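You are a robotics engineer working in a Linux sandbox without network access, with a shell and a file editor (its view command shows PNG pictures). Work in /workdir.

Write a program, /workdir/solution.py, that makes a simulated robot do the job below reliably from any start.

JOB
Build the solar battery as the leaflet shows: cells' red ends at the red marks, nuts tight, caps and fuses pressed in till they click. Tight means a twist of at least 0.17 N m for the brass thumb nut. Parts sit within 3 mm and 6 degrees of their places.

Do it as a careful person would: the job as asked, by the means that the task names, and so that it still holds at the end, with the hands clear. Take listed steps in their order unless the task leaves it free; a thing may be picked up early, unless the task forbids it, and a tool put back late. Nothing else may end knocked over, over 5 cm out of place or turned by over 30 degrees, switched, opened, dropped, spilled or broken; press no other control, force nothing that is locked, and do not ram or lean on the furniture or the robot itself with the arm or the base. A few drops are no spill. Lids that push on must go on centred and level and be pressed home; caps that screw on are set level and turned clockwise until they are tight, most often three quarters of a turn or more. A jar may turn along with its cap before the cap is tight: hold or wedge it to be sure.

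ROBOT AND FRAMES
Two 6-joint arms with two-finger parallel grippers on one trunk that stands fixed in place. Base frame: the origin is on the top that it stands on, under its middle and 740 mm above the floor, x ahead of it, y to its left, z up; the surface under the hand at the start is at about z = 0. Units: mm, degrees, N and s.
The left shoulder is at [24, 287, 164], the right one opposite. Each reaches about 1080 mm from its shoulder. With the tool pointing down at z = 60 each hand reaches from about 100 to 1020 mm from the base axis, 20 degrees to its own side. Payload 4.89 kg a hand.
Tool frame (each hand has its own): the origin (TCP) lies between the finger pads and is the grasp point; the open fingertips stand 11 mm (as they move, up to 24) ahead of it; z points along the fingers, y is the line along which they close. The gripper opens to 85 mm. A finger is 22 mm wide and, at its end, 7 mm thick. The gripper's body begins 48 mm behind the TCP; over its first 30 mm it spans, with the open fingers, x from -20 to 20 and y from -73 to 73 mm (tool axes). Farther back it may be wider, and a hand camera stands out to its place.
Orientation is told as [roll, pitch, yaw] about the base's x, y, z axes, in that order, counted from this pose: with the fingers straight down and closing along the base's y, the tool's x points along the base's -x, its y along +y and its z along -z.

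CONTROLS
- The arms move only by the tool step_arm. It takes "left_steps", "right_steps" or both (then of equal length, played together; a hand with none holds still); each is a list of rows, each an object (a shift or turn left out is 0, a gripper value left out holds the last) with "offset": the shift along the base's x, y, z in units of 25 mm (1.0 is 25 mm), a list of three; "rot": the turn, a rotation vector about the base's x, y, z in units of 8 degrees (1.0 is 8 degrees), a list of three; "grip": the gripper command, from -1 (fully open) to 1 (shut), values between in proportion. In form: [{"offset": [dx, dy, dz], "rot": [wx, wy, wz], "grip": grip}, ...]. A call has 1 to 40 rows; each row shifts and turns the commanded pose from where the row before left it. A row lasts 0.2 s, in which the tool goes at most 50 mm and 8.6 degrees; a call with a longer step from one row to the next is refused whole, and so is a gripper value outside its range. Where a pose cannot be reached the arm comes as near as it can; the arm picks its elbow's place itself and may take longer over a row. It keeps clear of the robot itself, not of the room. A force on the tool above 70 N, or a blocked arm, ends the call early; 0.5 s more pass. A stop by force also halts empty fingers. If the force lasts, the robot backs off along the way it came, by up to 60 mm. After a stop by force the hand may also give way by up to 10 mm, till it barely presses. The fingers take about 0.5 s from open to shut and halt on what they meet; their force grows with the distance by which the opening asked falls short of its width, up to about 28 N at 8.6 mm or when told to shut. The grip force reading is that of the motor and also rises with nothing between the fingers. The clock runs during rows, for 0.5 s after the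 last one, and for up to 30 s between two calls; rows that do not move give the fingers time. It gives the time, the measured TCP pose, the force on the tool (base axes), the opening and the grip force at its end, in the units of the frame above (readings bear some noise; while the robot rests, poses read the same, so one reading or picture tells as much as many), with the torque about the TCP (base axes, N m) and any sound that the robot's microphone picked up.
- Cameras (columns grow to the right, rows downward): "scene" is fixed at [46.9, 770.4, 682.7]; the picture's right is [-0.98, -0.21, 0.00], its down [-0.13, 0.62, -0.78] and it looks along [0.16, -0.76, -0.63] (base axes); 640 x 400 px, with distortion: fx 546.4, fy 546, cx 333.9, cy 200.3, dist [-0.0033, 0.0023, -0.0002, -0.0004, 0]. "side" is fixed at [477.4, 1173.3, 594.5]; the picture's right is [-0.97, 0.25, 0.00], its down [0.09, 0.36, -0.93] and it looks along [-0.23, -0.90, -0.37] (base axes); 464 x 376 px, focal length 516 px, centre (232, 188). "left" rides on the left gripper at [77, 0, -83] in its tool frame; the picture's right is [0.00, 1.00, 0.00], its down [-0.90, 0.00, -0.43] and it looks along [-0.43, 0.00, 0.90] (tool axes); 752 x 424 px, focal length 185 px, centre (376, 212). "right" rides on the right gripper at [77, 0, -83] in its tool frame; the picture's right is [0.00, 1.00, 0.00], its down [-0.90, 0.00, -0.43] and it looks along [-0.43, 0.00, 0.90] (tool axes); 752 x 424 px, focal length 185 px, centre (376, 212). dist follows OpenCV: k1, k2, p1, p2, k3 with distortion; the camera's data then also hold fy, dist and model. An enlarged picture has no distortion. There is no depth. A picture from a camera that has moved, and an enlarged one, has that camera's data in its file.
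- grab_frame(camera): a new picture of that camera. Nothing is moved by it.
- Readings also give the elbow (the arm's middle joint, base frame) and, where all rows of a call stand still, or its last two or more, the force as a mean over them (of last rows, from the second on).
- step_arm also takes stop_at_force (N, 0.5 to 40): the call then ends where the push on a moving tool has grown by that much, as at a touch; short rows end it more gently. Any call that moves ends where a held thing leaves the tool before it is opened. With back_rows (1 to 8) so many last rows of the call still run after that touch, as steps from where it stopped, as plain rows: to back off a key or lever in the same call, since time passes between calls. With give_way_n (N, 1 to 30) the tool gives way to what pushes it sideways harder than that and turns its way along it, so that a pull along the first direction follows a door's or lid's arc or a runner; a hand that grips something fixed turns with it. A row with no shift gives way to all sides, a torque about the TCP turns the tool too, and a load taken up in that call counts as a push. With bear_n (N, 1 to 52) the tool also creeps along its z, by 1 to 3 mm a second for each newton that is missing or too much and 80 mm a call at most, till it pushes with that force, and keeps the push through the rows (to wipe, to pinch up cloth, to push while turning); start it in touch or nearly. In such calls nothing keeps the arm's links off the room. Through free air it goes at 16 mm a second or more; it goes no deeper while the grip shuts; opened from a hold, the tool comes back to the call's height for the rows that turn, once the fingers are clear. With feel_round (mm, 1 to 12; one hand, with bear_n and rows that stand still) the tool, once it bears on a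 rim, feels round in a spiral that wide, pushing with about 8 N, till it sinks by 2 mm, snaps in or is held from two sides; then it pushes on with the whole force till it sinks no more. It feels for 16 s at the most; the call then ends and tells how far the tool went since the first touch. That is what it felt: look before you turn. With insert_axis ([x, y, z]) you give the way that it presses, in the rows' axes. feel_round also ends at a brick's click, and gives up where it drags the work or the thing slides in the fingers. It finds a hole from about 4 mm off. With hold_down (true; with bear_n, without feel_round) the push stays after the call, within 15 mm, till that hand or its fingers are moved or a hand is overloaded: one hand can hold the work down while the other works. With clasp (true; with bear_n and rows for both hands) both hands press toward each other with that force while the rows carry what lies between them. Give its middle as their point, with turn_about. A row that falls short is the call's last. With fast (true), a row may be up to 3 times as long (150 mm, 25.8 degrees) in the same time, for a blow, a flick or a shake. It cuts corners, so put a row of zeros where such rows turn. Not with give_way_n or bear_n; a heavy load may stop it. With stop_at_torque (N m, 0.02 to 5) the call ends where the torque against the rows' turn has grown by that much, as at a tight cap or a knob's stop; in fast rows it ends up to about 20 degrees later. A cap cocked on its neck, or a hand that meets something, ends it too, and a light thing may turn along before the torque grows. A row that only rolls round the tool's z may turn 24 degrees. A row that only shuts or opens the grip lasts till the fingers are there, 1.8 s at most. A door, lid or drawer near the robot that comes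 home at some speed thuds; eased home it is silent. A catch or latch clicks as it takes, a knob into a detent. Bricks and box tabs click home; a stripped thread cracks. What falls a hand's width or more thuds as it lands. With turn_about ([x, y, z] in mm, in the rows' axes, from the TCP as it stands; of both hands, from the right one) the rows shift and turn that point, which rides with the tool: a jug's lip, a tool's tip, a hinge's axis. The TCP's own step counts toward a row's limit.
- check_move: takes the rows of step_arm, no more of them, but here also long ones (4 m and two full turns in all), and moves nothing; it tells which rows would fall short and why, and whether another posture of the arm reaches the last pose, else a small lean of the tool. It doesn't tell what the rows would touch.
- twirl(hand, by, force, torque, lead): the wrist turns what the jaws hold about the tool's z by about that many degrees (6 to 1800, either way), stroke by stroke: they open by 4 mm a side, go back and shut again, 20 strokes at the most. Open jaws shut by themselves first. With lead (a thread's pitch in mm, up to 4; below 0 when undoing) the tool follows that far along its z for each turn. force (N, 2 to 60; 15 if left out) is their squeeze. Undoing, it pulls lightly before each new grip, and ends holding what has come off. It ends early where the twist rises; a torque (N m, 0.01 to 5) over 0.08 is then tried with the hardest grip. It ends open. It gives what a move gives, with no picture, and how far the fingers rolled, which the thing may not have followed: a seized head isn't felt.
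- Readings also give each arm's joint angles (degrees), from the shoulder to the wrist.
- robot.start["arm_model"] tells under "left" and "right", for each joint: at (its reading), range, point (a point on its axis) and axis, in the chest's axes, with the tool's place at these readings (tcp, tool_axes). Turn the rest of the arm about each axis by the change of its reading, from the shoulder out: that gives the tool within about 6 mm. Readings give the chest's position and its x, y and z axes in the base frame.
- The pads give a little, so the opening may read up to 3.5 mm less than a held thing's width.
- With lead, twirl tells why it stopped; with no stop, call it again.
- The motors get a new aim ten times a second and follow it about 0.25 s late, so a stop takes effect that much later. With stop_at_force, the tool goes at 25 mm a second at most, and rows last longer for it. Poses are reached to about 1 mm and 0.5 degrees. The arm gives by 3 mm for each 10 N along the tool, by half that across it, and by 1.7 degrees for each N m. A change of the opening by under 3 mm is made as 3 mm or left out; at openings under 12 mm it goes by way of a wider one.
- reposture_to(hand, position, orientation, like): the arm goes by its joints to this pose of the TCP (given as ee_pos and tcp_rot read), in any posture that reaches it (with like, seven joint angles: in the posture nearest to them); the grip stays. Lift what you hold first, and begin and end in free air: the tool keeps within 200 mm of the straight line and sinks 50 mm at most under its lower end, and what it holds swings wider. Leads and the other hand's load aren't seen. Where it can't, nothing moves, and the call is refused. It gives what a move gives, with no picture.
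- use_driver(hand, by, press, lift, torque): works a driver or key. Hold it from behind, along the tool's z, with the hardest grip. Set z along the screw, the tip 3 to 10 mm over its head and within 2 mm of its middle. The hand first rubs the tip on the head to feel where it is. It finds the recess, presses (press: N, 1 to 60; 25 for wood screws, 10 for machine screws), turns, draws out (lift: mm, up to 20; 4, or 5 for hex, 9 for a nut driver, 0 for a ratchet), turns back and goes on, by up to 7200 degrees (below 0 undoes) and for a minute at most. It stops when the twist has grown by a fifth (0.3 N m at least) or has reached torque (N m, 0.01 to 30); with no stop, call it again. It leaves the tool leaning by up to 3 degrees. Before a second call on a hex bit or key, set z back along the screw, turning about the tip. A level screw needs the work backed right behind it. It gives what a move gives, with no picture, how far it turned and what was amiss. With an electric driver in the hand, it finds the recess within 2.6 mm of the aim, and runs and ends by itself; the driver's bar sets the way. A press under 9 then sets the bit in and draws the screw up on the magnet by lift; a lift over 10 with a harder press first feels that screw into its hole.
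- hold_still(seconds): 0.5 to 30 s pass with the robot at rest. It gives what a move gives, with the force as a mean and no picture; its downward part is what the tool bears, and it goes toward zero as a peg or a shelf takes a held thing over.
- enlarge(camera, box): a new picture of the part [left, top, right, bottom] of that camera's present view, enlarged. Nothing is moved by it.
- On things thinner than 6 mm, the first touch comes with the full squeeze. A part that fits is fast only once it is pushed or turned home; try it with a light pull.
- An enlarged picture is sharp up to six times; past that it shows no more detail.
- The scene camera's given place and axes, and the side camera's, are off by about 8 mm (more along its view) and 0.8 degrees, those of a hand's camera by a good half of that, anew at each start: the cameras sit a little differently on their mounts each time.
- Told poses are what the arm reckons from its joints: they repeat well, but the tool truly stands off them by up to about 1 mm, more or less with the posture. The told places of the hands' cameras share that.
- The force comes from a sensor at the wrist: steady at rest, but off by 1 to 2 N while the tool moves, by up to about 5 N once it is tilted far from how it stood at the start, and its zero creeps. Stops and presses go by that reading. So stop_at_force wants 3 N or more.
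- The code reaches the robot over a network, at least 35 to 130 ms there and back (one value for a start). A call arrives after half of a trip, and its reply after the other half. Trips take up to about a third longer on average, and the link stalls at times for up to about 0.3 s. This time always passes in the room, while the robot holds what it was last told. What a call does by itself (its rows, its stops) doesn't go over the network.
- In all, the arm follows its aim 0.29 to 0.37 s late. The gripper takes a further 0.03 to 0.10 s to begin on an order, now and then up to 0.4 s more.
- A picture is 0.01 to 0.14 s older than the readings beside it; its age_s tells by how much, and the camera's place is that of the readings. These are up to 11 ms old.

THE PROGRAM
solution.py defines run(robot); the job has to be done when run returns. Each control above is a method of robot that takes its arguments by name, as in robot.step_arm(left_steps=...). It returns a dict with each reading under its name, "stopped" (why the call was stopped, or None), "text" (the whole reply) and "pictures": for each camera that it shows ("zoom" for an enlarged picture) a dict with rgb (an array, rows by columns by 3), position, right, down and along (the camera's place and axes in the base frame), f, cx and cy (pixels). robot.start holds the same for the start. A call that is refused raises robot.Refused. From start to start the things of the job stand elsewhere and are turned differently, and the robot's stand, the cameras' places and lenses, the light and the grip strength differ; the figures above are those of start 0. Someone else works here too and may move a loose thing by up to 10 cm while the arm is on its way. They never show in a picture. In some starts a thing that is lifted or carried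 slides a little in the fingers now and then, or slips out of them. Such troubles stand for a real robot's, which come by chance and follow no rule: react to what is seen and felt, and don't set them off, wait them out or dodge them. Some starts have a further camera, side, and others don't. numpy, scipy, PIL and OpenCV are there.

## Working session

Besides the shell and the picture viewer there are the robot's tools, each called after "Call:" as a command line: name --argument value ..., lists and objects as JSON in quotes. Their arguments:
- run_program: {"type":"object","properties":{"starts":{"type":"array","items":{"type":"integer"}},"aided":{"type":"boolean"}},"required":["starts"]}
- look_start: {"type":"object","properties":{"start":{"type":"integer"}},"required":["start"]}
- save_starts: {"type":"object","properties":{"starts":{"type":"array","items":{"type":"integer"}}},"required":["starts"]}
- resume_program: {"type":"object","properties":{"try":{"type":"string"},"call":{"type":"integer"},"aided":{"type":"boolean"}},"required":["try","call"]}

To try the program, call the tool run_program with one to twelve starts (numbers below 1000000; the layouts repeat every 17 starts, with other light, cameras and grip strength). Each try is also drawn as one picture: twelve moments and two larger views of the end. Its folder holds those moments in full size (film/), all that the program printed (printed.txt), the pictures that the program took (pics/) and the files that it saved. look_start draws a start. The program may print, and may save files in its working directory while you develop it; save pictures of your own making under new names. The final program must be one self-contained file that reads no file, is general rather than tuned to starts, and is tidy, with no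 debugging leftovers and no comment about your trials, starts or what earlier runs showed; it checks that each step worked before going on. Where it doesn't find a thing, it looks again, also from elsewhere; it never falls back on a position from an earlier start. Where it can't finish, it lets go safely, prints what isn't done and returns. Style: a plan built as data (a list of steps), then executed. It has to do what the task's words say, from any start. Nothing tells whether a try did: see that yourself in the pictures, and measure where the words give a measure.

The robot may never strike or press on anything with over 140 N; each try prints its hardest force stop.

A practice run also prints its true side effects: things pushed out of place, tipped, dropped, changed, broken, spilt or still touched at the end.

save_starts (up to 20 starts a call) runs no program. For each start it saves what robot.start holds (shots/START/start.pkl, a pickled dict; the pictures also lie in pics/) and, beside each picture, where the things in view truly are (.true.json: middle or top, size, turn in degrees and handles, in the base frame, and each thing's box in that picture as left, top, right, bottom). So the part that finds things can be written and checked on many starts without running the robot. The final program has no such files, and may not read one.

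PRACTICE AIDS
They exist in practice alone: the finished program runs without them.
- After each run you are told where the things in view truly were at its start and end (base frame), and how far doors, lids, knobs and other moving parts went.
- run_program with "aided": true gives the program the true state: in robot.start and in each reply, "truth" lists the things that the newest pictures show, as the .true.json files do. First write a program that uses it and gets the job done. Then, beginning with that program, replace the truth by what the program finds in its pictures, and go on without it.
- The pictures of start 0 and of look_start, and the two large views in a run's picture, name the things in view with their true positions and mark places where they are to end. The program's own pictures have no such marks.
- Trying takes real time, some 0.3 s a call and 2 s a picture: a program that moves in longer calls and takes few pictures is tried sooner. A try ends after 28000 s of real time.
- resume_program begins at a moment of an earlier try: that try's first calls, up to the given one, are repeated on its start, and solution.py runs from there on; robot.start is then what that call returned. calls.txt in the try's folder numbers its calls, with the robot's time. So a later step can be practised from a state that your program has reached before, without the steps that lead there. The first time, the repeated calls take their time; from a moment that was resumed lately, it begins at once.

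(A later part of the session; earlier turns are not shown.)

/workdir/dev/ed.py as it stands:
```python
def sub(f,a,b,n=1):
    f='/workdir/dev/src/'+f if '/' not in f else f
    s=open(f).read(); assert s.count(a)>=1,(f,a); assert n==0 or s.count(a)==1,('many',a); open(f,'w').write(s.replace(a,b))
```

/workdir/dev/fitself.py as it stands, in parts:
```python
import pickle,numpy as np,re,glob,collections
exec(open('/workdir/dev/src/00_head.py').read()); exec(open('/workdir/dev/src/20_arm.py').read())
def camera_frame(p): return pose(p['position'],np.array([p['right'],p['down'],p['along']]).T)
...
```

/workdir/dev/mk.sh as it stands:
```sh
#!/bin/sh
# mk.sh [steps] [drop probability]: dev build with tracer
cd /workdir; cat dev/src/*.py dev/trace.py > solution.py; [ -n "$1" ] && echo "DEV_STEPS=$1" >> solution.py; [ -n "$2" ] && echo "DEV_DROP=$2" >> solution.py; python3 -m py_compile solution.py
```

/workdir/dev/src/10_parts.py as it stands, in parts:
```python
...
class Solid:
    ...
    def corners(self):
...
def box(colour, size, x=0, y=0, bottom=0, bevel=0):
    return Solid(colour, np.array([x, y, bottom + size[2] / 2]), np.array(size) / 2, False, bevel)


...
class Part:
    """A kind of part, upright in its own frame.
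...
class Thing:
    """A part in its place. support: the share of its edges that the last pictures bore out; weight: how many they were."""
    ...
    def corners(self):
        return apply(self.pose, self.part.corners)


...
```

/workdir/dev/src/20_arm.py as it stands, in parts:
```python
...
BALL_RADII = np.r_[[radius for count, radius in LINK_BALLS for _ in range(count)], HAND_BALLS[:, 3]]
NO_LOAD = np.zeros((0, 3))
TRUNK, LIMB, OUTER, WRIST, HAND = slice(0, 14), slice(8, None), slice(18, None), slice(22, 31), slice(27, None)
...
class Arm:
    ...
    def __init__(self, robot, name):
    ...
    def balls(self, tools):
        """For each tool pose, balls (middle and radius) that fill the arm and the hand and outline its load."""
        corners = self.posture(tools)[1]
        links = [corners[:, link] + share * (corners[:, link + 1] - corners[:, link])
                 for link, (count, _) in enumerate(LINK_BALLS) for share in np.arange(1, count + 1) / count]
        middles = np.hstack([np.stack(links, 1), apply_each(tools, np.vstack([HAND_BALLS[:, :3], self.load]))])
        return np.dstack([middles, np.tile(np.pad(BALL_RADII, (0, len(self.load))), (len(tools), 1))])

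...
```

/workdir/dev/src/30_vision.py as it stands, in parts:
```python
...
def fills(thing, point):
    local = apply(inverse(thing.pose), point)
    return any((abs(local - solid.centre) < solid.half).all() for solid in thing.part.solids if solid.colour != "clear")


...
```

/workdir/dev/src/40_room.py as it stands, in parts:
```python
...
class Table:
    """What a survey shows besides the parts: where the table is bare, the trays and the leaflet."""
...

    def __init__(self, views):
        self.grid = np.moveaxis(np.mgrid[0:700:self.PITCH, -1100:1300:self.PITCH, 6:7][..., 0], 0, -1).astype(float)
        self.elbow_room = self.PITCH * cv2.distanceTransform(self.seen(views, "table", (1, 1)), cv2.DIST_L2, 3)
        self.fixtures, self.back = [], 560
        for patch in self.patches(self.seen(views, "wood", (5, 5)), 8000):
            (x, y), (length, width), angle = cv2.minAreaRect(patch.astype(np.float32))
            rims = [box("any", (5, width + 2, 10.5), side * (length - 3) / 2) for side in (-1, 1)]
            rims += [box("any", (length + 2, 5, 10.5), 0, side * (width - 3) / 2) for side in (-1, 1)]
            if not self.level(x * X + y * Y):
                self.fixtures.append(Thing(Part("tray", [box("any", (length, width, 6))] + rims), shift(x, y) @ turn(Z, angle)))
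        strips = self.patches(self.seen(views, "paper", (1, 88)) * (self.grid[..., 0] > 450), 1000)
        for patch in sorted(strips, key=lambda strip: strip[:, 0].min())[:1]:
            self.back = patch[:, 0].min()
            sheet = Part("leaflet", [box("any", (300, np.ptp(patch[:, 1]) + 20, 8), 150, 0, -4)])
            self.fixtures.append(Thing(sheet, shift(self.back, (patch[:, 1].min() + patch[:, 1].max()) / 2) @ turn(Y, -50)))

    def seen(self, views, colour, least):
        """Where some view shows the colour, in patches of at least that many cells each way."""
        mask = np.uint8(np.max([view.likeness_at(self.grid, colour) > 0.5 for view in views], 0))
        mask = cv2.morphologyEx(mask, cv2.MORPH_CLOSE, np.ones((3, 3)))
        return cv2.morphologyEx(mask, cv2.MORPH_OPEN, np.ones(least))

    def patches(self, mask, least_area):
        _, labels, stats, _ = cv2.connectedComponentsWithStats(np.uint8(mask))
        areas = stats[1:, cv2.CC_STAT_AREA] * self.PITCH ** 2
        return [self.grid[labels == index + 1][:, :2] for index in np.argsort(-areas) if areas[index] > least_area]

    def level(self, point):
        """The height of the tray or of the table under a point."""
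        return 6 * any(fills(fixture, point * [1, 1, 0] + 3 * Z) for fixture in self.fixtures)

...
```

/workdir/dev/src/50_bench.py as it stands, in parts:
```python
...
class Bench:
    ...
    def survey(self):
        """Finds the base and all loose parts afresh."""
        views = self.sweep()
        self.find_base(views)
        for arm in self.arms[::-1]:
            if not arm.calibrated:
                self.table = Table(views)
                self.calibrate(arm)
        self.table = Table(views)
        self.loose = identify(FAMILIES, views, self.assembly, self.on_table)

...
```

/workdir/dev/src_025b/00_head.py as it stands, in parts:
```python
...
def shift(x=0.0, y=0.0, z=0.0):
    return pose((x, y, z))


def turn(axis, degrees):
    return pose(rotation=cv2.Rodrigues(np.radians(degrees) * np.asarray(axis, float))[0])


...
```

```bash
cd /workdir/dev && python3 - <<'E'
from ed import sub
s=open('src/40_room.py').read()
i,j=s.index('    def __init__(self, views):\n        self.grid'),s.index('    def seen(self')
s=s[:i]+'''    def __init__(self, views):
        self.grid = np.moveaxis(np.mgrid[0:700:self.PITCH, -1100:1300:self.PITCH, 6:7][..., 0], 0, -1).astype(float)
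        self.refresh(views)
        self.leaflet, self.back = [], 560
        behind_trays = self.grid[..., 0] > min([tray.corners[:, 0].max() for tray in self.trays], default=450)
        strips = self.patches(self.seen(views, "paper", (1, 88)) * behind_trays, 1000)
        for patch in sorted(strips, key=lambda strip: strip[:, 0].min())[:1]:
            self.back, sides = patch[:, 0].min(), (patch[:, 1].min(), patch[:, 1].max())
            sheet = Part("leaflet", [box("any", (300, np.ptp(sides) + 20, 8), 150, 0, -4)])
            self.leaflet = [Thing(sheet, shift(self.back, np.mean(sides)) @ turn(Y, -50))]

    def refresh(self, views):
        """Notes where the table is bare and where the trays stand."""
        self.elbow_room = self.PITCH * cv2.distanceTransform(self.seen(views, "table", (1, 1)), cv2.DIST_L2, 3)
        self.trays = []
        for patch in self.patches(self.seen(views, "wood", (5, 5)), 8000):
            (x, y), (length, width), angle = cv2.minAreaRect(patch.astype(np.float32))
            solids = [box("any", (length, width, 6))]
            solids += [box("any", (5, width + 2, 10.5), side * (length - 3) / 2) for side in (-1, 1)]
            solids += [box("any", (length + 2, 5, 10.5), 0, side * (width - 3) / 2) for side in (-1, 1)]
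            if not self.level(x * X + y * Y):
                self.trays.append(Thing(Part("tray", solids), shift(x, y) @ turn(Z, angle)))

    @property
    def fixtures(self):
        return self.trays + self.leaflet

'''+s[j:]
s=s.replace('any(fills(fixture, point * [1, 1, 0] + 3 * Z) for fixture in self.fixtures)','any(fills(tray, point * [1, 1, 0] + 3 * Z) for tray in self.trays)')
open('src/40_room.py','w').write(s)
sub('50_bench.py','''        self.table = Table(views)
        self.loose''','''        self.table.refresh(views)
        self.loose''')
sub('20_arm.py','''np.tile(np.pad(BALL_RADII, (0, len(self.load))), (len(tools), 1))''','''np.tile(np.r_[BALL_RADII, [LOAD_MARGIN] * len(self.load)], (len(tools), 1))''')
sub('20_arm.py','NO_LOAD = np.zeros((0, 3))','NO_LOAD, LOAD_MARGIN = np.zeros((0, 3)), 22')
E
timeout 570 python3 t39.py '[0,1,2,3,4,18]' 999 '023_*' '026_start13[569]' '022_start10[1279]' '022_start113' '025_start[0246]'
```

```text
101 0:390/0 1:437/0 2:467/0 3:506/167 4:602/137 18:870/576 1.2s
102 0:521/0 1:432/0 2:619/0 3:432/269 4:384/140 18:935/574 1.2s
107 0:519/0 1:596/0 2:645/0 3:605/169 4:236/149 18:752/248 lee9 0.8s
109 0:256/199 1:606/233 2:916/191 lee6 3:504/160 4:283/162 18:674/527 0.9s
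113 0:522/0 1:613/0 2:671/0 3:312/253 4:152/110 18:840/528 1.4s
120 0:237/0 1:314/0 2:385/0 3:373/157 4:385/139 18:832/631 lee8 0.9s
121 0:321/0 1:384/0 2:425/0 3:337/161 4:411/204 18:732/524 0.9s
123 0:503/0 1:465/0 2:527/0 3:543/165 4:491/218 18:801/513 lee10 1.3s
124 0:507/0 1:595/0 2:645/0 3:606/169 4:383/139 18:753/248 0.8s
125 0:346/0 1:427/0 2:587/0 3:327/158 18:741/559 0.8s
127 0:379/0 1:511/0 3:381/175 4:267/111 18:719/547 0.9s
128 0:239/0 1:394/6 2:414/0 3:363/162 4:243/125 18:750/541 0.9s
129 0:512/0 1:409/0 2:805/102 3:404/264 4:382/161 18:856/531 1.5s
131 0:527/0 1:612/0 2:671/0 3:310/254 4:391/139 18:840/528 1.3s
132 0:333/0 1:387/0 2:444/0 3:317/149 4:340/209 18:718/516 0.9s
133 0:594/0 1:617/0 2:670/0 3:582/171 4:363/138 18:813/461 lee10 1.3s
134 0:601/0 1:562/0 2:571/0 3:509/166 4:546/193 18:1045/248 lee7 1.5s
0 0:518/0 1:432/0 2:619/0 3:433/270 4:336/146 18:876/581 1.4s
2 0:333/0 1:386/0 2:426/0 3:337/161 4:394/187 18:755/538 1.0s
4 0:503/0 1:509/0 2:528/0 3:543/167 4:491/217 18:801/513 lee10 1.5s
6 0:346/0 1:427/0 2:587/0 3:309/157 4:252/140 18:742/560 0.9s
135 0:390/0 1:435/0 2:466/0 3:515/171 4:603/140 18:867/561 1.4s
136 0:522/0 1:432/0 2:619/0 3:431/268 4:335/146 18:934/573 1.5s
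139 0:254/0 1:319/0 2:395/0 3:380/161 4:354/137 18:786/554 0.9s
```

```bash
cd /workdir/dev && ./mk.sh
rm -rf src_027; cp -r src src_027
```

```text
(no output)
```

Call:
run_program --starts '[148,149,150,151,152,153,154,155,156,157,158,159]'

```text
start 148: the program ran to its end; ended at 1422 s after 691 calls; force stops 0; side effects: none; picture: runs/027_start148/film.png
truly, at the start (base frame, mm): battery base middle [390.0, -60.0, 51.0], turned -90.0 degrees; blue battery cell middle [450.0, 325.0, 52.0], turned -90.0 degrees; blue battery cell middle [450.0, 245.0, 52.0], turned -90.0 degrees; blue battery cell middle [426.0, 165.0, 52.0], turned -146.0 degrees; red busbar middle [355.0, 203.0, 11.0], turned 96.0 degrees; orange busbar middle [325.0, 335.0, 11.0], turned 0.0 degrees; orange busbar middle [286.0, 30.0, 5.0], turned 69.0 degrees; black busbar middle [325.0, 275.0, 11.0], turned 0.0 degrees; white clamp bar middle [365.0, -315.0, 11.0], turned 0.0 degrees; clear terminal guard middle [365.0, -425.0, 41.0], turned 0.0 degrees; brass thumb nut middle [160.0, 325.0, 9.0], turned 151.0 degrees; brass thumb nut middle [237.0, 293.0, 15.0], turned -158.0 degrees; brass thumb nut middle [162.0, 243.0, 9.0], turned -19.0 degrees; brass thumb nut middle [164.0, 175.0, 9.0], turned 39.0 degrees; brass thumb nut middle [240.0, -260.0, 15.0], turned 90.0 degrees; brass thumb nut middle [292.0, -260.0, 15.0], turned 90.0 degrees
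truly, at the end (base frame, mm): battery base middle [390.0, -60.0, 51.0], turned -90.0 degrees; blue battery cell middle [387.0, -112.0, 68.0], turned -90.0 degrees; blue battery cell middle [390.0, -60.0, 55.0], turned 90.0 degrees; blue battery cell middle [390.0, -8.0, 55.0], turned -90.0 degrees; red busbar middle [355.0, 203.0, 11.0], turned 96.0 degrees; orange busbar middle [325.0, 335.0, 11.0], turned 0.0 degrees; orange busbar middle [286.0, 30.0, 5.0], turned 69.0 degrees; black busbar middle [325.0, 275.0, 11.0], turned 0.0 degrees; white clamp bar middle [365.0, -315.0, 11.0], turned 0.0 degrees; clear terminal guard middle [365.0, -425.0, 41.0], turned 0.0 degrees; brass thumb nut middle [160.0, 325.0, 9.0], turned 151.0 degrees; brass thumb nut middle [237.0, 293.0, 15.0], turned -158.0 degrees; brass thumb nut middle [162.0, 243.0, 9.0], turned -19.0 degrees; brass thumb nut middle [164.0, 175.0, 9.0], turned 39.0 degrees; brass thumb nut middle [240.0, -260.0, 15.0], turned 90.0 degrees; brass thumb nut middle [292.0, -260.0, 15.0], turned 90.0 degrees
last cell: what was held has slipped out
last cell: no cell is to be seen
last cell: no cell is to be seen
last cell: no cell is to be seen
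last cell: no cell is to be seen
last cell: no cell is to be seen
last cell: no cell is to be seen
last cell: no cell is to be seen
last cell: no cell is to be seen
last cell: no cell is to be seen
last cell: no cell is to be seen
last cell: no cell is to be seen
last cell: no cell is to be seen
last cell: no cell is to be seen
Not done: last cell, clamp bar, red busbar, first orange busbar, second orange busbar, black busbar, nut 1, nut 2, nut 3, nut 4, nut 5, nut 6, red cap, black cap, green fuse, yellow fuse, guard
[c691] real 1791 cpu 625 MB 158 robot 1422.40

start 149: the program ran to its end; ended at 2487 s after 794 calls; force stops 0; side effects: none; picture: runs/027_start149/film.png
truly, at the start (base frame, mm): battery base middle [311.0, -83.0, 51.0], turned -9.0 degrees; blue battery cell middle [450.0, 325.0, 52.0], turned -90.0 degrees; blue battery cell middle [450.0, 245.0, 52.0], turned -90.0 degrees; blue battery cell middle [450.0, 165.0, 52.0], turned -90.0 degrees; red busbar middle [326.0, 145.0, 11.0], turned 20.0 degrees; orange busbar middle [325.0, 335.0, 11.0], turned 0.0 degrees; orange busbar middle [277.0, 58.0, 5.0], turned 105.0 degrees; black busbar middle [325.0, 275.0, 11.0], turned 0.0 degrees; white clamp bar middle [365.0, -315.0, 11.0], turned 0.0 degrees; clear terminal guard middle [365.0, -425.0, 41.0], turned 0.0 degrees; brass thumb nut middle [252.0, 368.0, 15.0], turned 119.0 degrees; brass thumb nut middle [125.0, 291.0, 9.0], turned -161.0 degrees; brass thumb nut middle [74.0, 160.0, 9.0], turned -79.0 degrees; brass thumb nut middle [262.0, 194.0, 15.0], turned 111.0 degrees; brass thumb nut middle [101.0, -166.0, 9.0], turned 164.0 degrees; brass thumb nut middle [306.0, -268.0, 15.0], turned 19.0 degrees
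truly, at the end (base frame, mm): battery base middle [311.0, -83.0, 51.0], turned -9.0 degrees; blue battery cell middle [362.0, -91.0, 55.0], turned -9.0 degrees; blue battery cell middle [311.0, -84.0, 55.0], turned 171.0 degrees; blue battery cell middle [260.0, -76.0, 55.0], turned -9.0 degrees; red busbar middle [228.0, -105.0, 93.0], turned -8.0 degrees; orange busbar middle [331.0, -121.0, 93.0], turned -9.0 degrees; orange busbar middle [290.0, -47.0, 93.0], turned 171.0 degrees; black busbar middle [394.0, -63.0, 93.0], turned -9.0 degrees; white clamp bar middle [312.0, -83.0, 89.0], turned -9.0 degrees; clear terminal guard middle [310.0, -84.0, 107.0], turned -9.0 degrees; brass thumb nut middle [368.0, -59.0, 100.0], turned 115.0 degrees; brass thumb nut middle [357.0, -124.0, 100.0], turned -137.0 degrees; brass thumb nut middle [316.0, -51.0, 99.0], turned -108.0 degrees; brass thumb nut middle [305.0, -116.0, 100.0], turned -28.0 degrees; brass thumb nut middle [265.0, -43.0, 100.0], turned -146.0 degrees; brass thumb nut middle [255.0, -108.0, 100.0], turned 61.0 degrees
black busbar: the black busbar has been moved
black busbar: the black busbar has been moved, and maybe its tray
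black cap: the black cap is not where it was
The battery is built.
[c794] real 3394 cpu 137 MB 181 robot 2486.60

start 150: the program ran to its end; ended at 2681 s after 857 calls; force stops 0; side effects: none; picture: runs/027_start150/film.png
truly, at the start (base frame, mm): battery base middle [390.0, 90.0, 51.0], turned -90.0 degrees; blue battery cell middle [450.0, 475.0, 52.0], turned -90.0 degrees; blue battery cell middle [450.0, 395.0, 52.0], turned -90.0 degrees; blue battery cell middle [450.0, 315.0, 52.0], turned -90.0 degrees; red busbar middle [347.0, 317.0, 11.0], turned -165.0 degrees; orange busbar middle [325.0, 485.0, 11.0], turned 0.0 degrees; orange busbar middle [285.0, 115.0, 5.0], turned -76.0 degrees; black busbar middle [325.0, 425.0, 11.0], turned 0.0 degrees; white clamp bar middle [367.0, -150.0, 11.0], turned 0.0 degrees; clear terminal guard middle [366.0, -260.0, 41.0], turned 0.0 degrees; brass thumb nut middle [261.0, 446.0, 15.0], turned -48.0 degrees; brass thumb nut middle [168.0, 415.0, 9.0], turned -87.0 degrees; brass thumb nut middle [223.0, 360.0, 15.0], turned -13.0 degrees; brass thumb nut middle [144.0, 266.0, 9.0], turned -85.0 degrees; brass thumb nut middle [242.0, -94.0, 15.0], turned 90.0 degrees; brass thumb nut middle [294.0, -95.0, 15.0], turned 90.0 degrees
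truly, at the end (base frame, mm): battery base middle [390.0, 90.0, 51.0], turned -90.0 degrees; blue battery cell middle [390.0, 38.0, 55.0], turned -91.0 degrees; blue battery cell middle [390.0, 90.0, 55.0], turned 89.0 degrees; blue battery cell middle [390.0, 142.0, 55.0], turned -90.0 degrees; red busbar middle [357.0, 168.0, 93.0], turned 90.0 degrees; orange busbar middle [357.0, 65.0, 93.0], turned 90.0 degrees; orange busbar middle [423.0, 117.0, 93.0], turned -90.0 degrees; black busbar middle [423.0, 12.0, 93.0], turned -90.0 degrees; white clamp bar middle [390.0, 91.0, 89.0], turned 90.0 degrees; clear terminal guard middle [390.0, 89.0, 107.0], turned 90.0 degrees; brass thumb nut middle [423.0, 90.0, 100.0], turned -56.0 degrees; brass thumb nut middle [357.0, 38.0, 100.0], turned 172.0 degrees; brass thumb nut middle [357.0, 91.0, 100.0], turned 142.0 degrees; brass thumb nut middle [423.0, 38.0, 100.0], turned 111.0 degrees; brass thumb nut middle [357.0, 142.0, 100.0], turned 170.0 degrees; brass thumb nut middle [423.0, 142.0, 100.0], turned 128.0 degrees
red cap: the red cap has been moved
red cap: the red cap has been moved, and maybe its tray
black cap: the black cap is not where it was
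black cap: the black cap is not where it was
The battery is built.
[c857] real 3343 cpu 130 MB 183 robot 2681.30

start 151: the program ran to its end; ended at 2605 s after 813 calls; force stops 0; side effects: none; picture: runs/027_start151/film.png
truly, at the start (base frame, mm): battery base middle [433.0, -54.0, 51.0], turned 100.0 degrees; blue battery cell middle [450.0, 325.0, 52.0], turned -90.0 degrees; blue battery cell middle [450.0, 245.0, 52.0], turned -90.0 degrees; blue battery cell middle [450.0, 165.0, 52.0], turned -90.0 degrees; red busbar middle [299.0, 184.0, 11.0], turned 147.0 degrees; orange busbar middle [325.0, 335.0, 11.0], turned 0.0 degrees; orange busbar middle [277.0, 13.0, 5.0], turned 109.0 degrees; black busbar middle [325.0, 275.0, 11.0], turned 0.0 degrees; white clamp bar middle [365.0, -315.0, 11.0], turned 0.0 degrees; clear terminal guard middle [365.0, -425.0, 41.0], turned 0.0 degrees; brass thumb nut middle [74.0, 305.0, 9.0], turned -60.0 degrees; brass thumb nut middle [200.0, 280.0, 10.0], turned 1.0 degrees; brass thumb nut middle [148.0, 127.0, 9.0], turned -90.0 degrees; brass thumb nut middle [224.0, 87.0, 9.0], turned -22.0 degrees; brass thumb nut middle [240.0, -260.0, 15.0], turned 90.0 degrees; brass thumb nut middle [291.0, -243.0, 15.0], turned -179.0 degrees
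truly, at the end (base frame, mm): battery base middle [383.0, -69.0, 51.0], turned 102.0 degrees; blue battery cell middle [372.0, -19.0, 55.0], turned 102.0 degrees; blue battery cell middle [383.0, -69.0, 55.0], turned -78.0 degrees; blue battery cell middle [394.0, -120.0, 55.0], turned 103.0 degrees; red busbar middle [432.0, -138.0, 93.0], turned 104.0 degrees; orange busbar middle [409.0, -37.0, 93.0], turned -77.0 degrees; orange busbar middle [357.0, -100.0, 93.0], turned 102.0 degrees; black busbar middle [334.0, 0.0, 93.0], turned -78.0 degrees; white clamp bar middle [383.0, -69.0, 89.0], turned 102.0 degrees; clear terminal guard middle [382.0, -70.0, 107.0], turned 102.0 degrees; brass thumb nut middle [340.0, -26.0, 100.0], turned -114.0 degrees; brass thumb nut middle [404.0, -12.0, 100.0], turned -168.0 degrees; brass thumb nut middle [351.0, -76.0, 100.0], turned -85.0 degrees; brass thumb nut middle [361.0, -127.0, 100.0], turned -53.0 degrees; brass thumb nut middle [415.0, -62.0, 100.0], turned -138.0 degrees; brass thumb nut middle [426.0, -112.0, 100.0], turned -147.0 degrees
first cell: the base has been moved
black cap: what was held has slipped out
The battery is built.
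[c813] real 3672 cpu 115 MB 181 robot 2604.50

start 152: the program ran to its end; ended at 2446 s after 721 calls; force stops 0; side effects: none; picture: runs/027_start152/film.png
truly, at the start (base frame, mm): battery base middle [328.0, -50.0, 51.0], turned 92.0 degrees; blue battery cell middle [450.0, 325.0, 52.0], turned -90.0 degrees; blue battery cell middle [450.0, 245.0, 52.0], turned -90.0 degrees; blue battery cell middle [460.0, 170.0, 52.0], turned 64.0 degrees; red busbar middle [325.0, 215.0, 11.0], turned 0.0 degrees; orange busbar middle [325.0, 335.0, 11.0], turned 0.0 degrees; orange busbar middle [325.0, 155.0, 11.0], turned 0.0 degrees; black busbar middle [325.0, 275.0, 11.0], turned 0.0 degrees; white clamp bar middle [365.0, -315.0, 11.0], turned 0.0 degrees; clear terminal guard middle [365.0, -425.0, 41.0], turned 0.0 degrees; brass thumb nut middle [175.0, 353.0, 9.0], turned 108.0 degrees; brass thumb nut middle [170.0, 274.0, 9.0], turned 59.0 degrees; brass thumb nut middle [240.0, 215.0, 15.0], turned 90.0 degrees; brass thumb nut middle [243.0, -219.0, 10.0], turned -143.0 degrees; brass thumb nut middle [292.0, -260.0, 15.0], turned 90.0 degrees; red post cap middle [361.0, -275.0, 16.0], turned 73.0 degrees
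truly, at the end (base frame, mm): battery base middle [328.0, -50.0, 51.0], turned 92.0 degrees; blue battery cell middle [326.0, 1.0, 55.0], turned 92.0 degrees; blue battery cell middle [328.0, -50.0, 55.0], turned -88.0 degrees; blue battery cell middle [330.0, -101.0, 55.0], turned 92.0 degrees; red busbar middle [364.0, -126.0, 93.0], turned -88.0 degrees; orange busbar middle [360.0, -24.0, 93.0], turned -88.0 degrees; orange busbar middle [296.0, -77.0, 93.0], turned -88.0 degrees; black busbar middle [292.0, 27.0, 93.0], turned -88.0 degrees; white clamp bar middle [327.0, -50.0, 89.0], turned 92.0 degrees; clear terminal guard middle [327.0, -50.0, 107.0], turned 92.0 degrees; brass thumb nut middle [293.0, 0.0, 100.0], turned -13.0 degrees; brass thumb nut middle [359.0, 3.0, 100.0], turned -108.0 degrees; brass thumb nut middle [295.0, -51.0, 100.0], turned 78.0 degrees; brass thumb nut middle [361.0, -49.0, 100.0], turned -55.0 degrees; brass thumb nut middle [362.0, -100.0, 100.0], turned -40.0 degrees; brass thumb nut middle [297.0, -102.0, 100.0], turned 37.0 degrees
yellow fuse: the right hand can't get there
The battery is built.
[c721] real 3222 cpu 111 MB 181 robot 2445.50

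start 153: the program ran to its end; ended at 2577 s after 755 calls; force stops 0; side effects: none; picture: runs/027_start153/film.png
truly, at the start (base frame, mm): battery base middle [342.0, -48.0, 51.0], turned -96.0 degrees; blue battery cell middle [435.0, 349.0, 52.0], turned 86.0 degrees; blue battery cell middle [450.0, 245.0, 52.0], turned -90.0 degrees; blue battery cell middle [450.0, 165.0, 52.0], turned -90.0 degrees; red busbar middle [325.0, 215.0, 11.0], turned 0.0 degrees; orange busbar middle [325.0, 335.0, 11.0], turned 0.0 degrees; orange busbar middle [337.0, 154.0, 11.0], turned 6.0 degrees; black busbar middle [325.0, 275.0, 11.0], turned 0.0 degrees; white clamp bar middle [365.0, -315.0, 11.0], turned 0.0 degrees; clear terminal guard middle [365.0, -425.0, 41.0], turned 0.0 degrees; brass thumb nut middle [260.0, 326.0, 15.0], turned -39.0 degrees; brass thumb nut middle [70.0, 267.0, 9.0], turned 64.0 degrees; brass thumb nut middle [111.0, 156.0, 9.0], turned -176.0 degrees; brass thumb nut middle [122.0, 37.0, 9.0], turned 62.0 degrees; brass thumb nut middle [152.0, -227.0, 9.0], turned -120.0 degrees; brass thumb nut middle [292.0, -260.0, 15.0], turned 90.0 degrees
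truly, at the end (base frame, mm): battery base middle [342.0, -48.0, 51.0], turned -96.0 degrees; blue battery cell middle [336.0, -99.0, 55.0], turned -96.0 degrees; blue battery cell middle [342.0, -48.0, 55.0], turned 84.0 degrees; blue battery cell middle [348.0, 4.0, 55.0], turned -97.0 degrees; red busbar middle [318.0, 33.0, 93.0], turned -95.0 degrees; orange busbar middle [306.0, -69.0, 93.0], turned -96.0 degrees; orange busbar middle [378.0, -25.0, 93.0], turned 84.0 degrees; black busbar middle [366.0, -129.0, 93.0], turned -96.0 degrees; white clamp bar middle [342.0, -47.0, 89.0], turned 84.0 degrees; clear terminal guard middle [341.0, -48.0, 107.0], turned 84.0 degrees; brass thumb nut middle [303.0, -95.0, 100.0], turned -92.0 degrees; brass thumb nut middle [369.0, -103.0, 100.0], turned -44.0 degrees; brass thumb nut middle [309.0, -44.0, 100.0], turned -100.0 degrees; brass thumb nut middle [381.0, 0.0, 100.0], turned 57.0 degrees; brass thumb nut middle [374.0, -51.0, 100.0], turned 0.0 degrees; brass thumb nut middle [316.0, 8.0, 100.0], turned 44.0 degrees
green fuse: the left hand can't get there
The battery is built.
[c755] real 3368 cpu 114 MB 181 robot 2576.70

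start 154: the program ran to its end; ended at 2309 s after 682 calls; force stops 0; side effects: none; picture: runs/027_start154/film.png
truly, at the start (base frame, mm): battery base middle [373.0, 371.0, 51.0], turned 156.0 degrees; blue battery cell middle [450.0, 725.0, 52.0], turned -90.0 degrees; blue battery cell middle [450.0, 645.0, 52.0], turned -90.0 degrees; blue battery cell middle [454.0, 551.0, 52.0], turned -104.0 degrees; red busbar middle [325.0, 615.0, 11.0], turned 0.0 degrees; orange busbar middle [325.0, 735.0, 11.0], turned 0.0 degrees; orange busbar middle [306.0, 543.0, 11.0], turned 26.0 degrees; black busbar middle [325.0, 675.0, 11.0], turned 0.0 degrees; white clamp bar middle [365.0, 85.0, 11.0], turned 0.0 degrees; clear terminal guard middle [365.0, -25.0, 41.0], turned 0.0 degrees; brass thumb nut middle [64.0, 706.0, 9.0], turned 64.0 degrees; brass thumb nut middle [140.0, 698.0, 9.0], turned 36.0 degrees; brass thumb nut middle [255.0, 596.0, 15.0], turned -18.0 degrees; brass thumb nut middle [152.0, 550.0, 9.0], turned 17.0 degrees; brass thumb nut middle [154.0, 166.0, 9.0], turned -50.0 degrees; brass thumb nut middle [292.0, 140.0, 15.0], turned 90.0 degrees
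truly, at the end (base frame, mm): battery base middle [373.0, 371.0, 51.0], turned 156.0 degrees; blue battery cell middle [326.0, 391.0, 55.0], turned 156.0 degrees; blue battery cell middle [373.0, 370.0, 55.0], turned -25.0 degrees; blue battery cell middle [420.0, 349.0, 55.0], turned 155.0 degrees; red busbar middle [457.0, 369.0, 93.0], turned 156.0 degrees; orange busbar middle [363.0, 411.0, 93.0], turned 156.0 degrees; orange busbar middle [382.0, 330.0, 93.0], turned -25.0 degrees; black busbar middle [288.0, 373.0, 93.0], turned -25.0 degrees; white clamp bar middle [372.0, 370.0, 89.0], turned -24.0 degrees; clear terminal guard middle [372.0, 371.0, 107.0], turned -24.0 degrees; brass thumb nut middle [312.0, 361.0, 100.0], turned -157.0 degrees; brass thumb nut middle [339.0, 421.0, 100.0], turned -73.0 degrees; brass thumb nut middle [406.0, 319.0, 100.0], turned -88.0 degrees; brass thumb nut middle [387.0, 400.0, 100.0], turned -2.0 degrees; brass thumb nut middle [359.0, 340.0, 100.0], turned -112.0 degrees; brass thumb nut middle [434.0, 379.0, 100.0], turned 147.0 degrees
The battery is built.
[c682] real 3054 cpu 88 MB 181 robot 2309.00

start 155: the program ran to its end; ended at 2766 s after 894 calls; force stops 0; side effects: none; picture: runs/027_start155/film.png
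truly, at the start (base frame, mm): battery base middle [338.0, -74.0, 51.0], turned 0.0 degrees; blue battery cell middle [450.0, 325.0, 52.0], turned -90.0 degrees; blue battery cell middle [464.0, 247.0, 52.0], turned 83.0 degrees; blue battery cell middle [450.0, 165.0, 52.0], turned -90.0 degrees; red busbar middle [325.0, 215.0, 11.0], turned 0.0 degrees; orange busbar middle [325.0, 335.0, 11.0], turned 0.0 degrees; orange busbar middle [325.0, 155.0, 11.0], turned 0.0 degrees; black busbar middle [325.0, 275.0, 11.0], turned 0.0 degrees; white clamp bar middle [365.0, -315.0, 11.0], turned 0.0 degrees; clear terminal guard middle [365.0, -425.0, 41.0], turned 0.0 degrees; brass thumb nut middle [225.0, 367.0, 15.0], turned -46.0 degrees; brass thumb nut middle [202.0, 290.0, 10.0], turned -113.0 degrees; brass thumb nut middle [131.0, 246.0, 9.0], turned 130.0 degrees; brass thumb nut middle [153.0, 154.0, 9.0], turned -124.0 degrees; brass thumb nut middle [240.0, -260.0, 15.0], turned 90.0 degrees; brass thumb nut middle [278.0, -281.0, 15.0], turned 180.0 degrees
truly, at the end (base frame, mm): battery base middle [338.0, -74.0, 51.0], turned 0.0 degrees; blue battery cell middle [390.0, -75.0, 55.0], turned 0.0 degrees; blue battery cell middle [338.0, -75.0, 55.0], turned -180.0 degrees; blue battery cell middle [285.0, -75.0, 55.0], turned 0.0 degrees; red busbar middle [260.0, -108.0, 93.0], turned -1.0 degrees; orange busbar middle [364.0, -108.0, 93.0], turned -1.0 degrees; orange busbar middle [312.0, -42.0, 93.0], turned -180.0 degrees; black busbar middle [416.0, -41.0, 93.0], turned 0.0 degrees; white clamp bar middle [337.0, -75.0, 89.0], turned 0.0 degrees; clear terminal guard middle [337.0, -74.0, 107.0], turned 0.0 degrees; brass thumb nut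 middle [390.0, -42.0, 100.0], turned -112.0 degrees; brass thumb nut middle [338.0, -108.0, 100.0], turned 54.0 degrees; brass thumb nut middle [338.0, -42.0, 100.0], turned -73.0 degrees; brass thumb nut middle [285.0, -42.0, 100.0], turned -143.0 degrees; brass thumb nut middle [285.0, -108.0, 100.0], turned -43.0 degrees; brass thumb nut middle [390.0, -108.0, 100.0], turned 92.0 degrees
second orange busbar: what was held has slipped out
nut 1: the thumb nut has been moved
nut 5: what was held has slipped out
nut 6: the thumb nut is not where it was
nut 6: what was held has slipped out
The battery is built.
[c894] real 3850 cpu 183 MB 182 robot 2766.00

start 156: the program ran to its end; ended at 2478 s after 793 calls; force stops 0; side effects: none; picture: runs/027_start156/film.png
truly, at the start (base frame, mm): battery base middle [349.0, -32.0, 51.0], turned 153.0 degrees; blue battery cell middle [450.0, 325.0, 52.0], turned -90.0 degrees; blue battery cell middle [450.0, 245.0, 52.0], turned -90.0 degrees; blue battery cell middle [450.0, 165.0, 52.0], turned -90.0 degrees; red busbar middle [342.0, 198.0, 11.0], turned 16.0 degrees; orange busbar middle [325.0, 335.0, 11.0], turned 0.0 degrees; orange busbar middle [325.0, 155.0, 11.0], turned 0.0 degrees; black busbar middle [325.0, 275.0, 11.0], turned 0.0 degrees; white clamp bar middle [365.0, -315.0, 11.0], turned 0.0 degrees; clear terminal guard middle [365.0, -425.0, 41.0], turned 0.0 degrees; brass thumb nut middle [55.0, 278.0, 9.0], turned 120.0 degrees; brass thumb nut middle [110.0, 255.0, 9.0], turned -79.0 degrees; brass thumb nut middle [172.0, 131.0, 9.0], turned 13.0 degrees; brass thumb nut middle [255.0, 178.0, 15.0], turned -77.0 degrees; brass thumb nut middle [180.0, -224.0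, 9.0], turned 158.0 degrees; brass thumb nut middle [275.0, -251.0, 15.0], turned 153.0 degrees
truly, at the end (base frame, mm): battery base middle [349.0, -32.0, 51.0], turned 153.0 degrees; blue battery cell middle [303.0, -10.0, 55.0], turned 153.0 degrees; blue battery cell middle [349.0, -33.0, 55.0], turned -27.0 degrees; blue battery cell middle [395.0, -56.0, 55.0], turned 153.0 degrees; red busbar middle [433.0, -37.0, 93.0], turned -26.0 degrees; orange busbar middle [357.0, -73.0, 93.0], turned -27.0 degrees; orange busbar middle [341.0, 9.0, 93.0], turned -27.0 degrees; black busbar middle [265.0, -27.0, 93.0], turned -27.0 degrees; white clamp bar middle [348.0, -32.0, 89.0], turned -27.0 degrees; clear terminal guard middle [349.0, -31.0, 107.0], turned -27.0 degrees; brass thumb nut middle [318.0, 20.0, 100.0], turned 100.0 degrees; brass thumb nut middle [288.0, -39.0, 100.0], turned 35.0 degrees; brass thumb nut middle [380.0, -85.0, 100.0], turned 8.0 degrees; brass thumb nut middle [364.0, -3.0, 100.0], turned -125.0 degrees; brass thumb nut middle [334.0, -62.0, 100.0], turned 42.0 degrees; brass thumb nut middle [410.0, -26.0, 100.0], turned 173.0 degrees
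first orange busbar: the orange busbar has been moved
second orange busbar: the orange busbar has been moved, and maybe its tray
The battery is built.
[c793] real 3292 cpu 139 MB 182 robot 2478.00

start 157: the program ran to its end; ended at 2514 s after 784 calls; force stops 0; side effects: none; picture: runs/027_start157/film.png
truly, at the start (base frame, mm): battery base middle [428.0, -39.0, 51.0], turned 87.0 degrees; blue battery cell middle [450.0, 325.0, 52.0], turned -90.0 degrees; blue battery cell middle [450.0, 245.0, 52.0], turned -90.0 degrees; blue battery cell middle [450.0, 165.0, 52.0], turned -90.0 degrees; red busbar middle [325.0, 215.0, 11.0], turned 0.0 degrees; orange busbar middle [325.0, 335.0, 11.0], turned 0.0 degrees; orange busbar middle [332.0, 166.0, 11.0], turned -31.0 degrees; black busbar middle [325.0, 275.0, 11.0], turned 0.0 degrees; white clamp bar middle [365.0, -315.0, 11.0], turned 0.0 degrees; clear terminal guard middle [365.0, -425.0, 41.0], turned 0.0 degrees; brass thumb nut middle [92.0, 315.0, 9.0], turned 130.0 degrees; brass thumb nut middle [147.0, 286.0, 9.0], turned 164.0 degrees; brass thumb nut middle [89.0, 171.0, 9.0], turned -37.0 degrees; brass thumb nut middle [202.0, 125.0, 10.0], turned -69.0 degrees; brass thumb nut middle [240.0, -260.0, 15.0], turned 90.0 degrees; brass thumb nut middle [292.0, -260.0, 15.0], turned 90.0 degrees
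truly, at the end (base frame, mm): battery base middle [428.0, -39.0, 51.0], turned 87.0 degrees; blue battery cell middle [431.0, 13.0, 55.0], turned 87.0 degrees; blue battery cell middle [428.0, -39.0, 55.0], turned -94.0 degrees; blue battery cell middle [425.0, -91.0, 55.0], turned 86.0 degrees; red busbar middle [457.0, -118.0, 93.0], turned -93.0 degrees; orange busbar middle [462.0, -15.0, 93.0], turned -95.0 degrees; orange busbar middle [394.0, -62.0, 93.0], turned -94.0 degrees; black busbar middle [399.0, 41.0, 93.0], turned -94.0 degrees; white clamp bar middle [428.0, -39.0, 89.0], turned 87.0 degrees; clear terminal guard middle [428.0, -40.0, 107.0], turned 87.0 degrees; brass thumb nut middle [464.0, 11.0, 100.0], turned -105.0 degrees; brass thumb nut middle [398.0, 15.0, 100.0], turned -174.0 degrees; brass thumb nut middle [395.0, -37.0, 100.0], turned 110.0 degrees; brass thumb nut middle [461.0, -41.0, 100.0], turned -117.0 degrees; brass thumb nut middle [392.0, -89.0, 100.0], turned -132.0 degrees; brass thumb nut middle [458.0, -93.0, 100.0], turned 123.0 degrees
The battery is built.
[c784] real 3479 cpu 116 MB 182 robot 2513.60

start 158: the program ran to its end; ended at 2527 s after 768 calls; force stops 0; side effects: none; picture: runs/027_start158/film.png
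truly, at the start (base frame, mm): battery base middle [399.0, 55.0, 51.0], turned -91.0 degrees; blue battery cell middle [427.0, 433.0, 52.0], turned 87.0 degrees; blue battery cell middle [450.0, 345.0, 52.0], turned -90.0 degrees; blue battery cell middle [450.0, 265.0, 52.0], turned -90.0 degrees; red busbar middle [354.0, 259.0, 11.0], turned -135.0 degrees; orange busbar middle [325.0, 435.0, 11.0], turned 0.0 degrees; orange busbar middle [284.0, 139.0, 5.0], turned -142.0 degrees; black busbar middle [325.0, 375.0, 11.0], turned 0.0 degrees; white clamp bar middle [365.0, -215.0, 11.0], turned 0.0 degrees; clear terminal guard middle [365.0, -325.0, 41.0], turned 0.0 degrees; brass thumb nut middle [188.0, 457.0, 11.0], turned 74.0 degrees; brass thumb nut middle [259.0, 393.0, 15.0], turned 146.0 degrees; brass thumb nut middle [139.0, 240.0, 9.0], turned 16.0 degrees; brass thumb nut middle [182.0, 193.0, 9.0], turned -173.0 degrees; brass thumb nut middle [163.0, -128.0, 9.0], turned 67.0 degrees; brass thumb nut middle [292.0, -160.0, 15.0], turned 90.0 degrees
truly, at the end (base frame, mm): battery base middle [399.0, 55.0, 51.0], turned -91.0 degrees; blue battery cell middle [398.0, 3.0, 55.0], turned -91.0 degrees; blue battery cell middle [399.0, 56.0, 55.0], turned 89.0 degrees; blue battery cell middle [399.0, 107.0, 55.0], turned -91.0 degrees; red busbar middle [367.0, 134.0, 93.0], turned -91.0 degrees; orange busbar middle [365.0, 30.0, 93.0], turned -91.0 degrees; orange busbar middle [431.0, 80.0, 93.0], turned -91.0 degrees; black busbar middle [431.0, -23.0, 93.0], turned -90.0 degrees; white clamp bar middle [399.0, 56.0, 89.0], turned 89.0 degrees; clear terminal guard middle [399.0, 55.0, 107.0], turned 89.0 degrees; brass thumb nut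 middle [431.0, 2.0, 100.0], turned 117.0 degrees; brass thumb nut middle [365.0, 4.0, 100.0], turned 111.0 degrees; brass thumb nut middle [432.0, 55.0, 100.0], turned -115.0 degrees; brass thumb nut middle [432.0, 106.0, 100.0], turned 102.0 degrees; brass thumb nut middle [366.0, 56.0, 100.0], turned -21.0 degrees; brass thumb nut middle [366.0, 108.0, 100.0], turned -3.0 degrees
The battery is built.
[c768] real 3262 cpu 109 MB 183 robot 2526.80

start 159: the program ran to its end; ended at 3424 s after 1291 calls; force stops 0; side effects: none; picture: runs/027_start159/film.png
truly, at the start (base frame, mm): battery base middle [306.0, -71.0, 51.0], turned -152.0 degrees; blue battery cell middle [470.0, 327.0, 51.0], turned -40.0 degrees; blue battery cell middle [450.0, 245.0, 52.0], turned -90.0 degrees; blue battery cell middle [450.0, 165.0, 52.0], turned -90.0 degrees; red busbar middle [447.0, 89.0, 5.0], turned -171.0 degrees; orange busbar middle [325.0, 335.0, 11.0], turned 0.0 degrees; orange busbar middle [279.0, 162.0, 11.0], turned 37.0 degrees; black busbar middle [325.0, 275.0, 11.0], turned 0.0 degrees; white clamp bar middle [365.0, -315.0, 11.0], turned 0.0 degrees; clear terminal guard middle [365.0, -425.0, 41.0], turned 0.0 degrees; brass thumb nut middle [232.0, 389.0, 10.0], turned -108.0 degrees; brass thumb nut middle [256.0, 298.0, 15.0], turned 37.0 degrees; brass thumb nut middle [246.0, 227.0, 15.0], turned 7.0 degrees; brass thumb nut middle [175.0, 210.0, 9.0], turned 132.0 degrees; brass thumb nut middle [173.0, -232.0, 9.0], turned 174.0 degrees; brass thumb nut middle [305.0, -255.0, 15.0], turned -99.0 degrees
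truly, at the end (base frame, mm): battery base middle [306.0, -71.0, 51.0], turned -152.0 degrees; blue battery cell middle [259.0, -96.0, 55.0], turned -153.0 degrees; blue battery cell middle [305.0, -72.0, 55.0], turned 28.0 degrees; blue battery cell middle [351.0, -46.0, 55.0], turned -153.0 degrees; red busbar middle [359.0, -5.0, 93.0], turned -153.0 degrees; orange busbar middle [267.0, -54.0, 93.0], turned 29.0 degrees; orange busbar middle [344.0, -88.0, 93.0], turned 27.0 degrees; black busbar middle [251.0, -138.0, 93.0], turned 27.0 degrees; white clamp bar middle [305.0, -70.0, 89.0], turned 28.0 degrees; clear terminal guard middle [365.0, -425.0, 41.0], turned 0.0 degrees; brass thumb nut middle [274.0, -107.0, 99.0], turned -31.0 degrees; brass thumb nut middle [244.0, -67.0, 99.0], turned -105.0 degrees; brass thumb nut middle [321.0, -101.0, 99.0], turned -88.0 degrees; brass thumb nut middle [290.0, -42.0, 99.0], turned 17.0 degrees; brass thumb nut middle [367.0, -76.0, 100.0], turned 90.0 degrees; brass thumb nut middle [336.0, -17.0, 100.0], turned -27.0 degrees
nut 4: what was held has slipped out
nut 6: the jaws are shut, and hold nothing
nut 6: the thumb nut is not where it was
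nut 6: the thumb nut is not where it was
nut 6: the thumb nut is not where it was
nut 6: the thumb nut is not where it was
nut 6: the thumb nut is not where it was
nut 6: the thumb nut is not where it was
nut 6: the thumb nut is not where it was
nut 6: the thumb nut is not where it was
nut 6: the thumb nut is not where it was
nut 6: the thumb nut is not where it was
nut 6: the thumb nut is not where it was
nut 6: the thumb nut is not where it was
nut 6: the thumb nut is not where it was
Not done: nut 6, red cap, black cap, green fuse, yellow fuse, guard
[c1291] real 4079 cpu 534 MB 175 robot 3424.30
```

```bash
cd /workdir/dev; grep -n "== last cell" -A42 ../runs/027_start148/trace.txt | head -48 | cut -c1-260
```

```text
94:[c132 v36] == last cell
95-[c134 v36]      l step_ 24  [544.1,363.2,153.3] [-0.1,-0.1,-0.1] F [0.,-0.1,-0.3] w 85.10
96-[c137 v37]      l step_ 12  [451.1,281.9,153.4] [0.,-0.1,-0.3] F [0.5,0.4,0.2] w 85.10
97-[c138 v38]   inspect cell(450.6,325.1,50.8 t0 y-90 q0.67) -> cell(450.5,324.8,51.1 t0 y-90 q0.70) cpu1.0
98-[c138 v38]   choose left cost 1.36  lean 0.02 0.10 open 50.00 to [390.,-112.2,9.3] cpu0.1
99-[c140 v38]      l step_ 12  [450.5,324.9,147.9] [0.,-0.1,0.2] F [0.,-0.1,-0.4] w 50.60
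100-[c141 v38]      l step_ 4 {'stop_at_force': 8} [450.1,324.9,132.6] [0.,0.,0.2] F [0.2,0.8,0.5] w 50.60
101-[c143 v39]      l step_ 9 {'stop_at_force': 6} [450.5,325.2,88.2] [0.,0.,0.2] F [0.1,0.3,0.4] w 50.60
102-[c144 v39]      l step_ 1  [450.3,325.3,88.3] [0.4,0.,-0.2] F [0.2,0.2,0.4] w 33.90
103-[c144 v39]   picked cell(450.4,325.6,51.0 t0 y-90 q0.86) w 33.90
104-[c145 v39]      l step_ 2  [450.1,324.5,112.4] [0.3,0.1,-0.2] F [0.1,0.,-5.6] w 33.90
105-[c147 v39]      l step_ 38 {'stop_at_force': 10} [389.7,-111.7,137.2] [-0.1,0.,-0.2] F [-0.1,-0.2,0.1] w 0.00 stopped in row 38 (left hand): the held thing left the tool; the commanded pose is now the measured one
106-[c147 v39]   ! line_up what was held has slipped out
107-[c147 v39]   ! attempt what was held has slipped out
108:[c147 v39] == last cell
109-[c148 v39]      l step_ 1  [389.6,-111.7,137.] [-0.1,0.,-0.2] F [-0.4,-0.3,-0.1] w 38.70
110-[c148 v39]   seek cell(389.8,-111.8,99.9 t0 y-90 q0.86)
111-[c149 v39]      l step_ 2  [389.3,-111.6,172.5] [-0.1,0.,-0.2] F [0.5,0.4,-0.3] w 38.70
112-[c151 v39]      l step_ 12  [481.4,-80.8,172.5] [-0.1,0.,-0.2] F [-0.4,0.1,0.1] w 85.10
113-[c154 v40]      l step_ 12  [402.7,-148.8,173.3] [0.,-0.1,0.3] F [0.3,0.5,-0.2] w 85.10
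114-[c155 v41]   ! check the cell isn't in its seat
115-[c157 v41]      l step_ 12  [480.7,-80.9,172.7] [-0.1,0.,0.3] F [0.2,-0.1,-0.5] w 85.10
116-[c160 v42]      l step_ 12  [402.5,-148.8,172.4] [0.,-0.1,-0.2] F [0.2,0.5,-0.2] w 85.10
117-[c163 v43]      l step_ 28  [342.,706.9,270.8] [-0.1,-0.1,32.6] F [-0.1,0.,0.] w 85.10
118-[c165 v43]      r step_ 24  [399.5,1.3,234.4] [-0.3,0.5,60.1] F [-0.5,-0.8,0.] w 85.10
119-[c168 v44]      r step_ 12  [429.6,-156.3,235.2] [0.,0.2,60.1] F [0.2,0.3,0.1] w 85.10
120-[c169 v45]   ! inspect the cell is not where it was
121-[c169 v45]   seek done 0
122-[c171 v45]      r step_ 24  [342.,-707.9,268.3] [0.,0.2,-32.5] F [0.3,0.8,-0.2] w 85.10
123-[c173 v45]      l step_ 12  [340.1,444.5,335.8] [0.4,10.,15.] F [0.4,0.3,-0.2] w 85.10
124-[c176 v46]      l step_ 12  [440.9,444.6,335.6] [0.1,0.2,15.] F [-0.5,0.3,0.1] w 85.10
125-[c179 v47]      l step_ 12  [340.3,338.1,335.8] [-0.1,9.9,15.] F [0.4,0.1,-0.6] w 85.10
126-[c182 v48]      l step_ 12  [440.2,338.3,335.8] [0.2,0.1,15.] F [-0.6,0.,-0.3] w 85.10
127-[c185 v49]      l step_ 12  [340.,111.4,335.5] [0.,9.9,15.2] F [0.1,0.1,-0.4] w 85.10
128-[c188 v50]      l step_ 12  [440.,110.4,336.1] [0.1,0.1,15.2] F [-0.1,0.1,-0.4] w 85.10
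129-[c191 v51]      l step_ 24  [341.2,707.,271.] [-0.2,-0.1,32.4] F [0.3,0.,0.] w 85.10
130-[c193 v51]      r step_ 12  [340.4,-343.6,335.9] [-0.1,10.,15.] F [-0.3,0.4,0.] w 85.10
131-[c196 v52]      r step_ 12  [440.1,-343.2,335.8] [0.3,0.2,15.] F [-0.5,0.5,0.4] w 85.10
132-[c199 v53]      r step_ 12  [340.1,-116.9,335.9] [-0.1,9.5,14.7] F [0.7,-0.7,-0.3] w 85.10
133-[c202 v54]      r step_ 12  [440.2,-116.5,335.9] [0.2,-0.1,14.7] F [-0.1,-0.2,-0.4] w 85.10
134-[c205 v55]      r step_ 12  [340.,111.3,336.] [0.,9.9,14.9] F [-0.4,0.6,0.1] w 85.10
135-[c208 v56]      r step_ 12  [440.5,110.8,335.9] [0.1,0.3,15.1] F [-0.5,0.6,-0.2] w 85.10
136-[c209 v57] survey cpu44 base(390.3,-59.7,50.7 t0 y-90 q0.76) back 536.00 3 
137-   clamp bar(365.6,-314.6,11.6 t0 y0 q0.93)
138-   guard(365.7,-424.8,39.0 t0 y-0 q0.86)
139-   orange busbar(325.1,334.7,11.5 t0 y-0 q0.86)
140-   red busbar(355.2,203.1,12.1 t0 y96 q0.83)
141-   orange busbar(285.9,30.0,5.4 t0 y69 q0.82)
```

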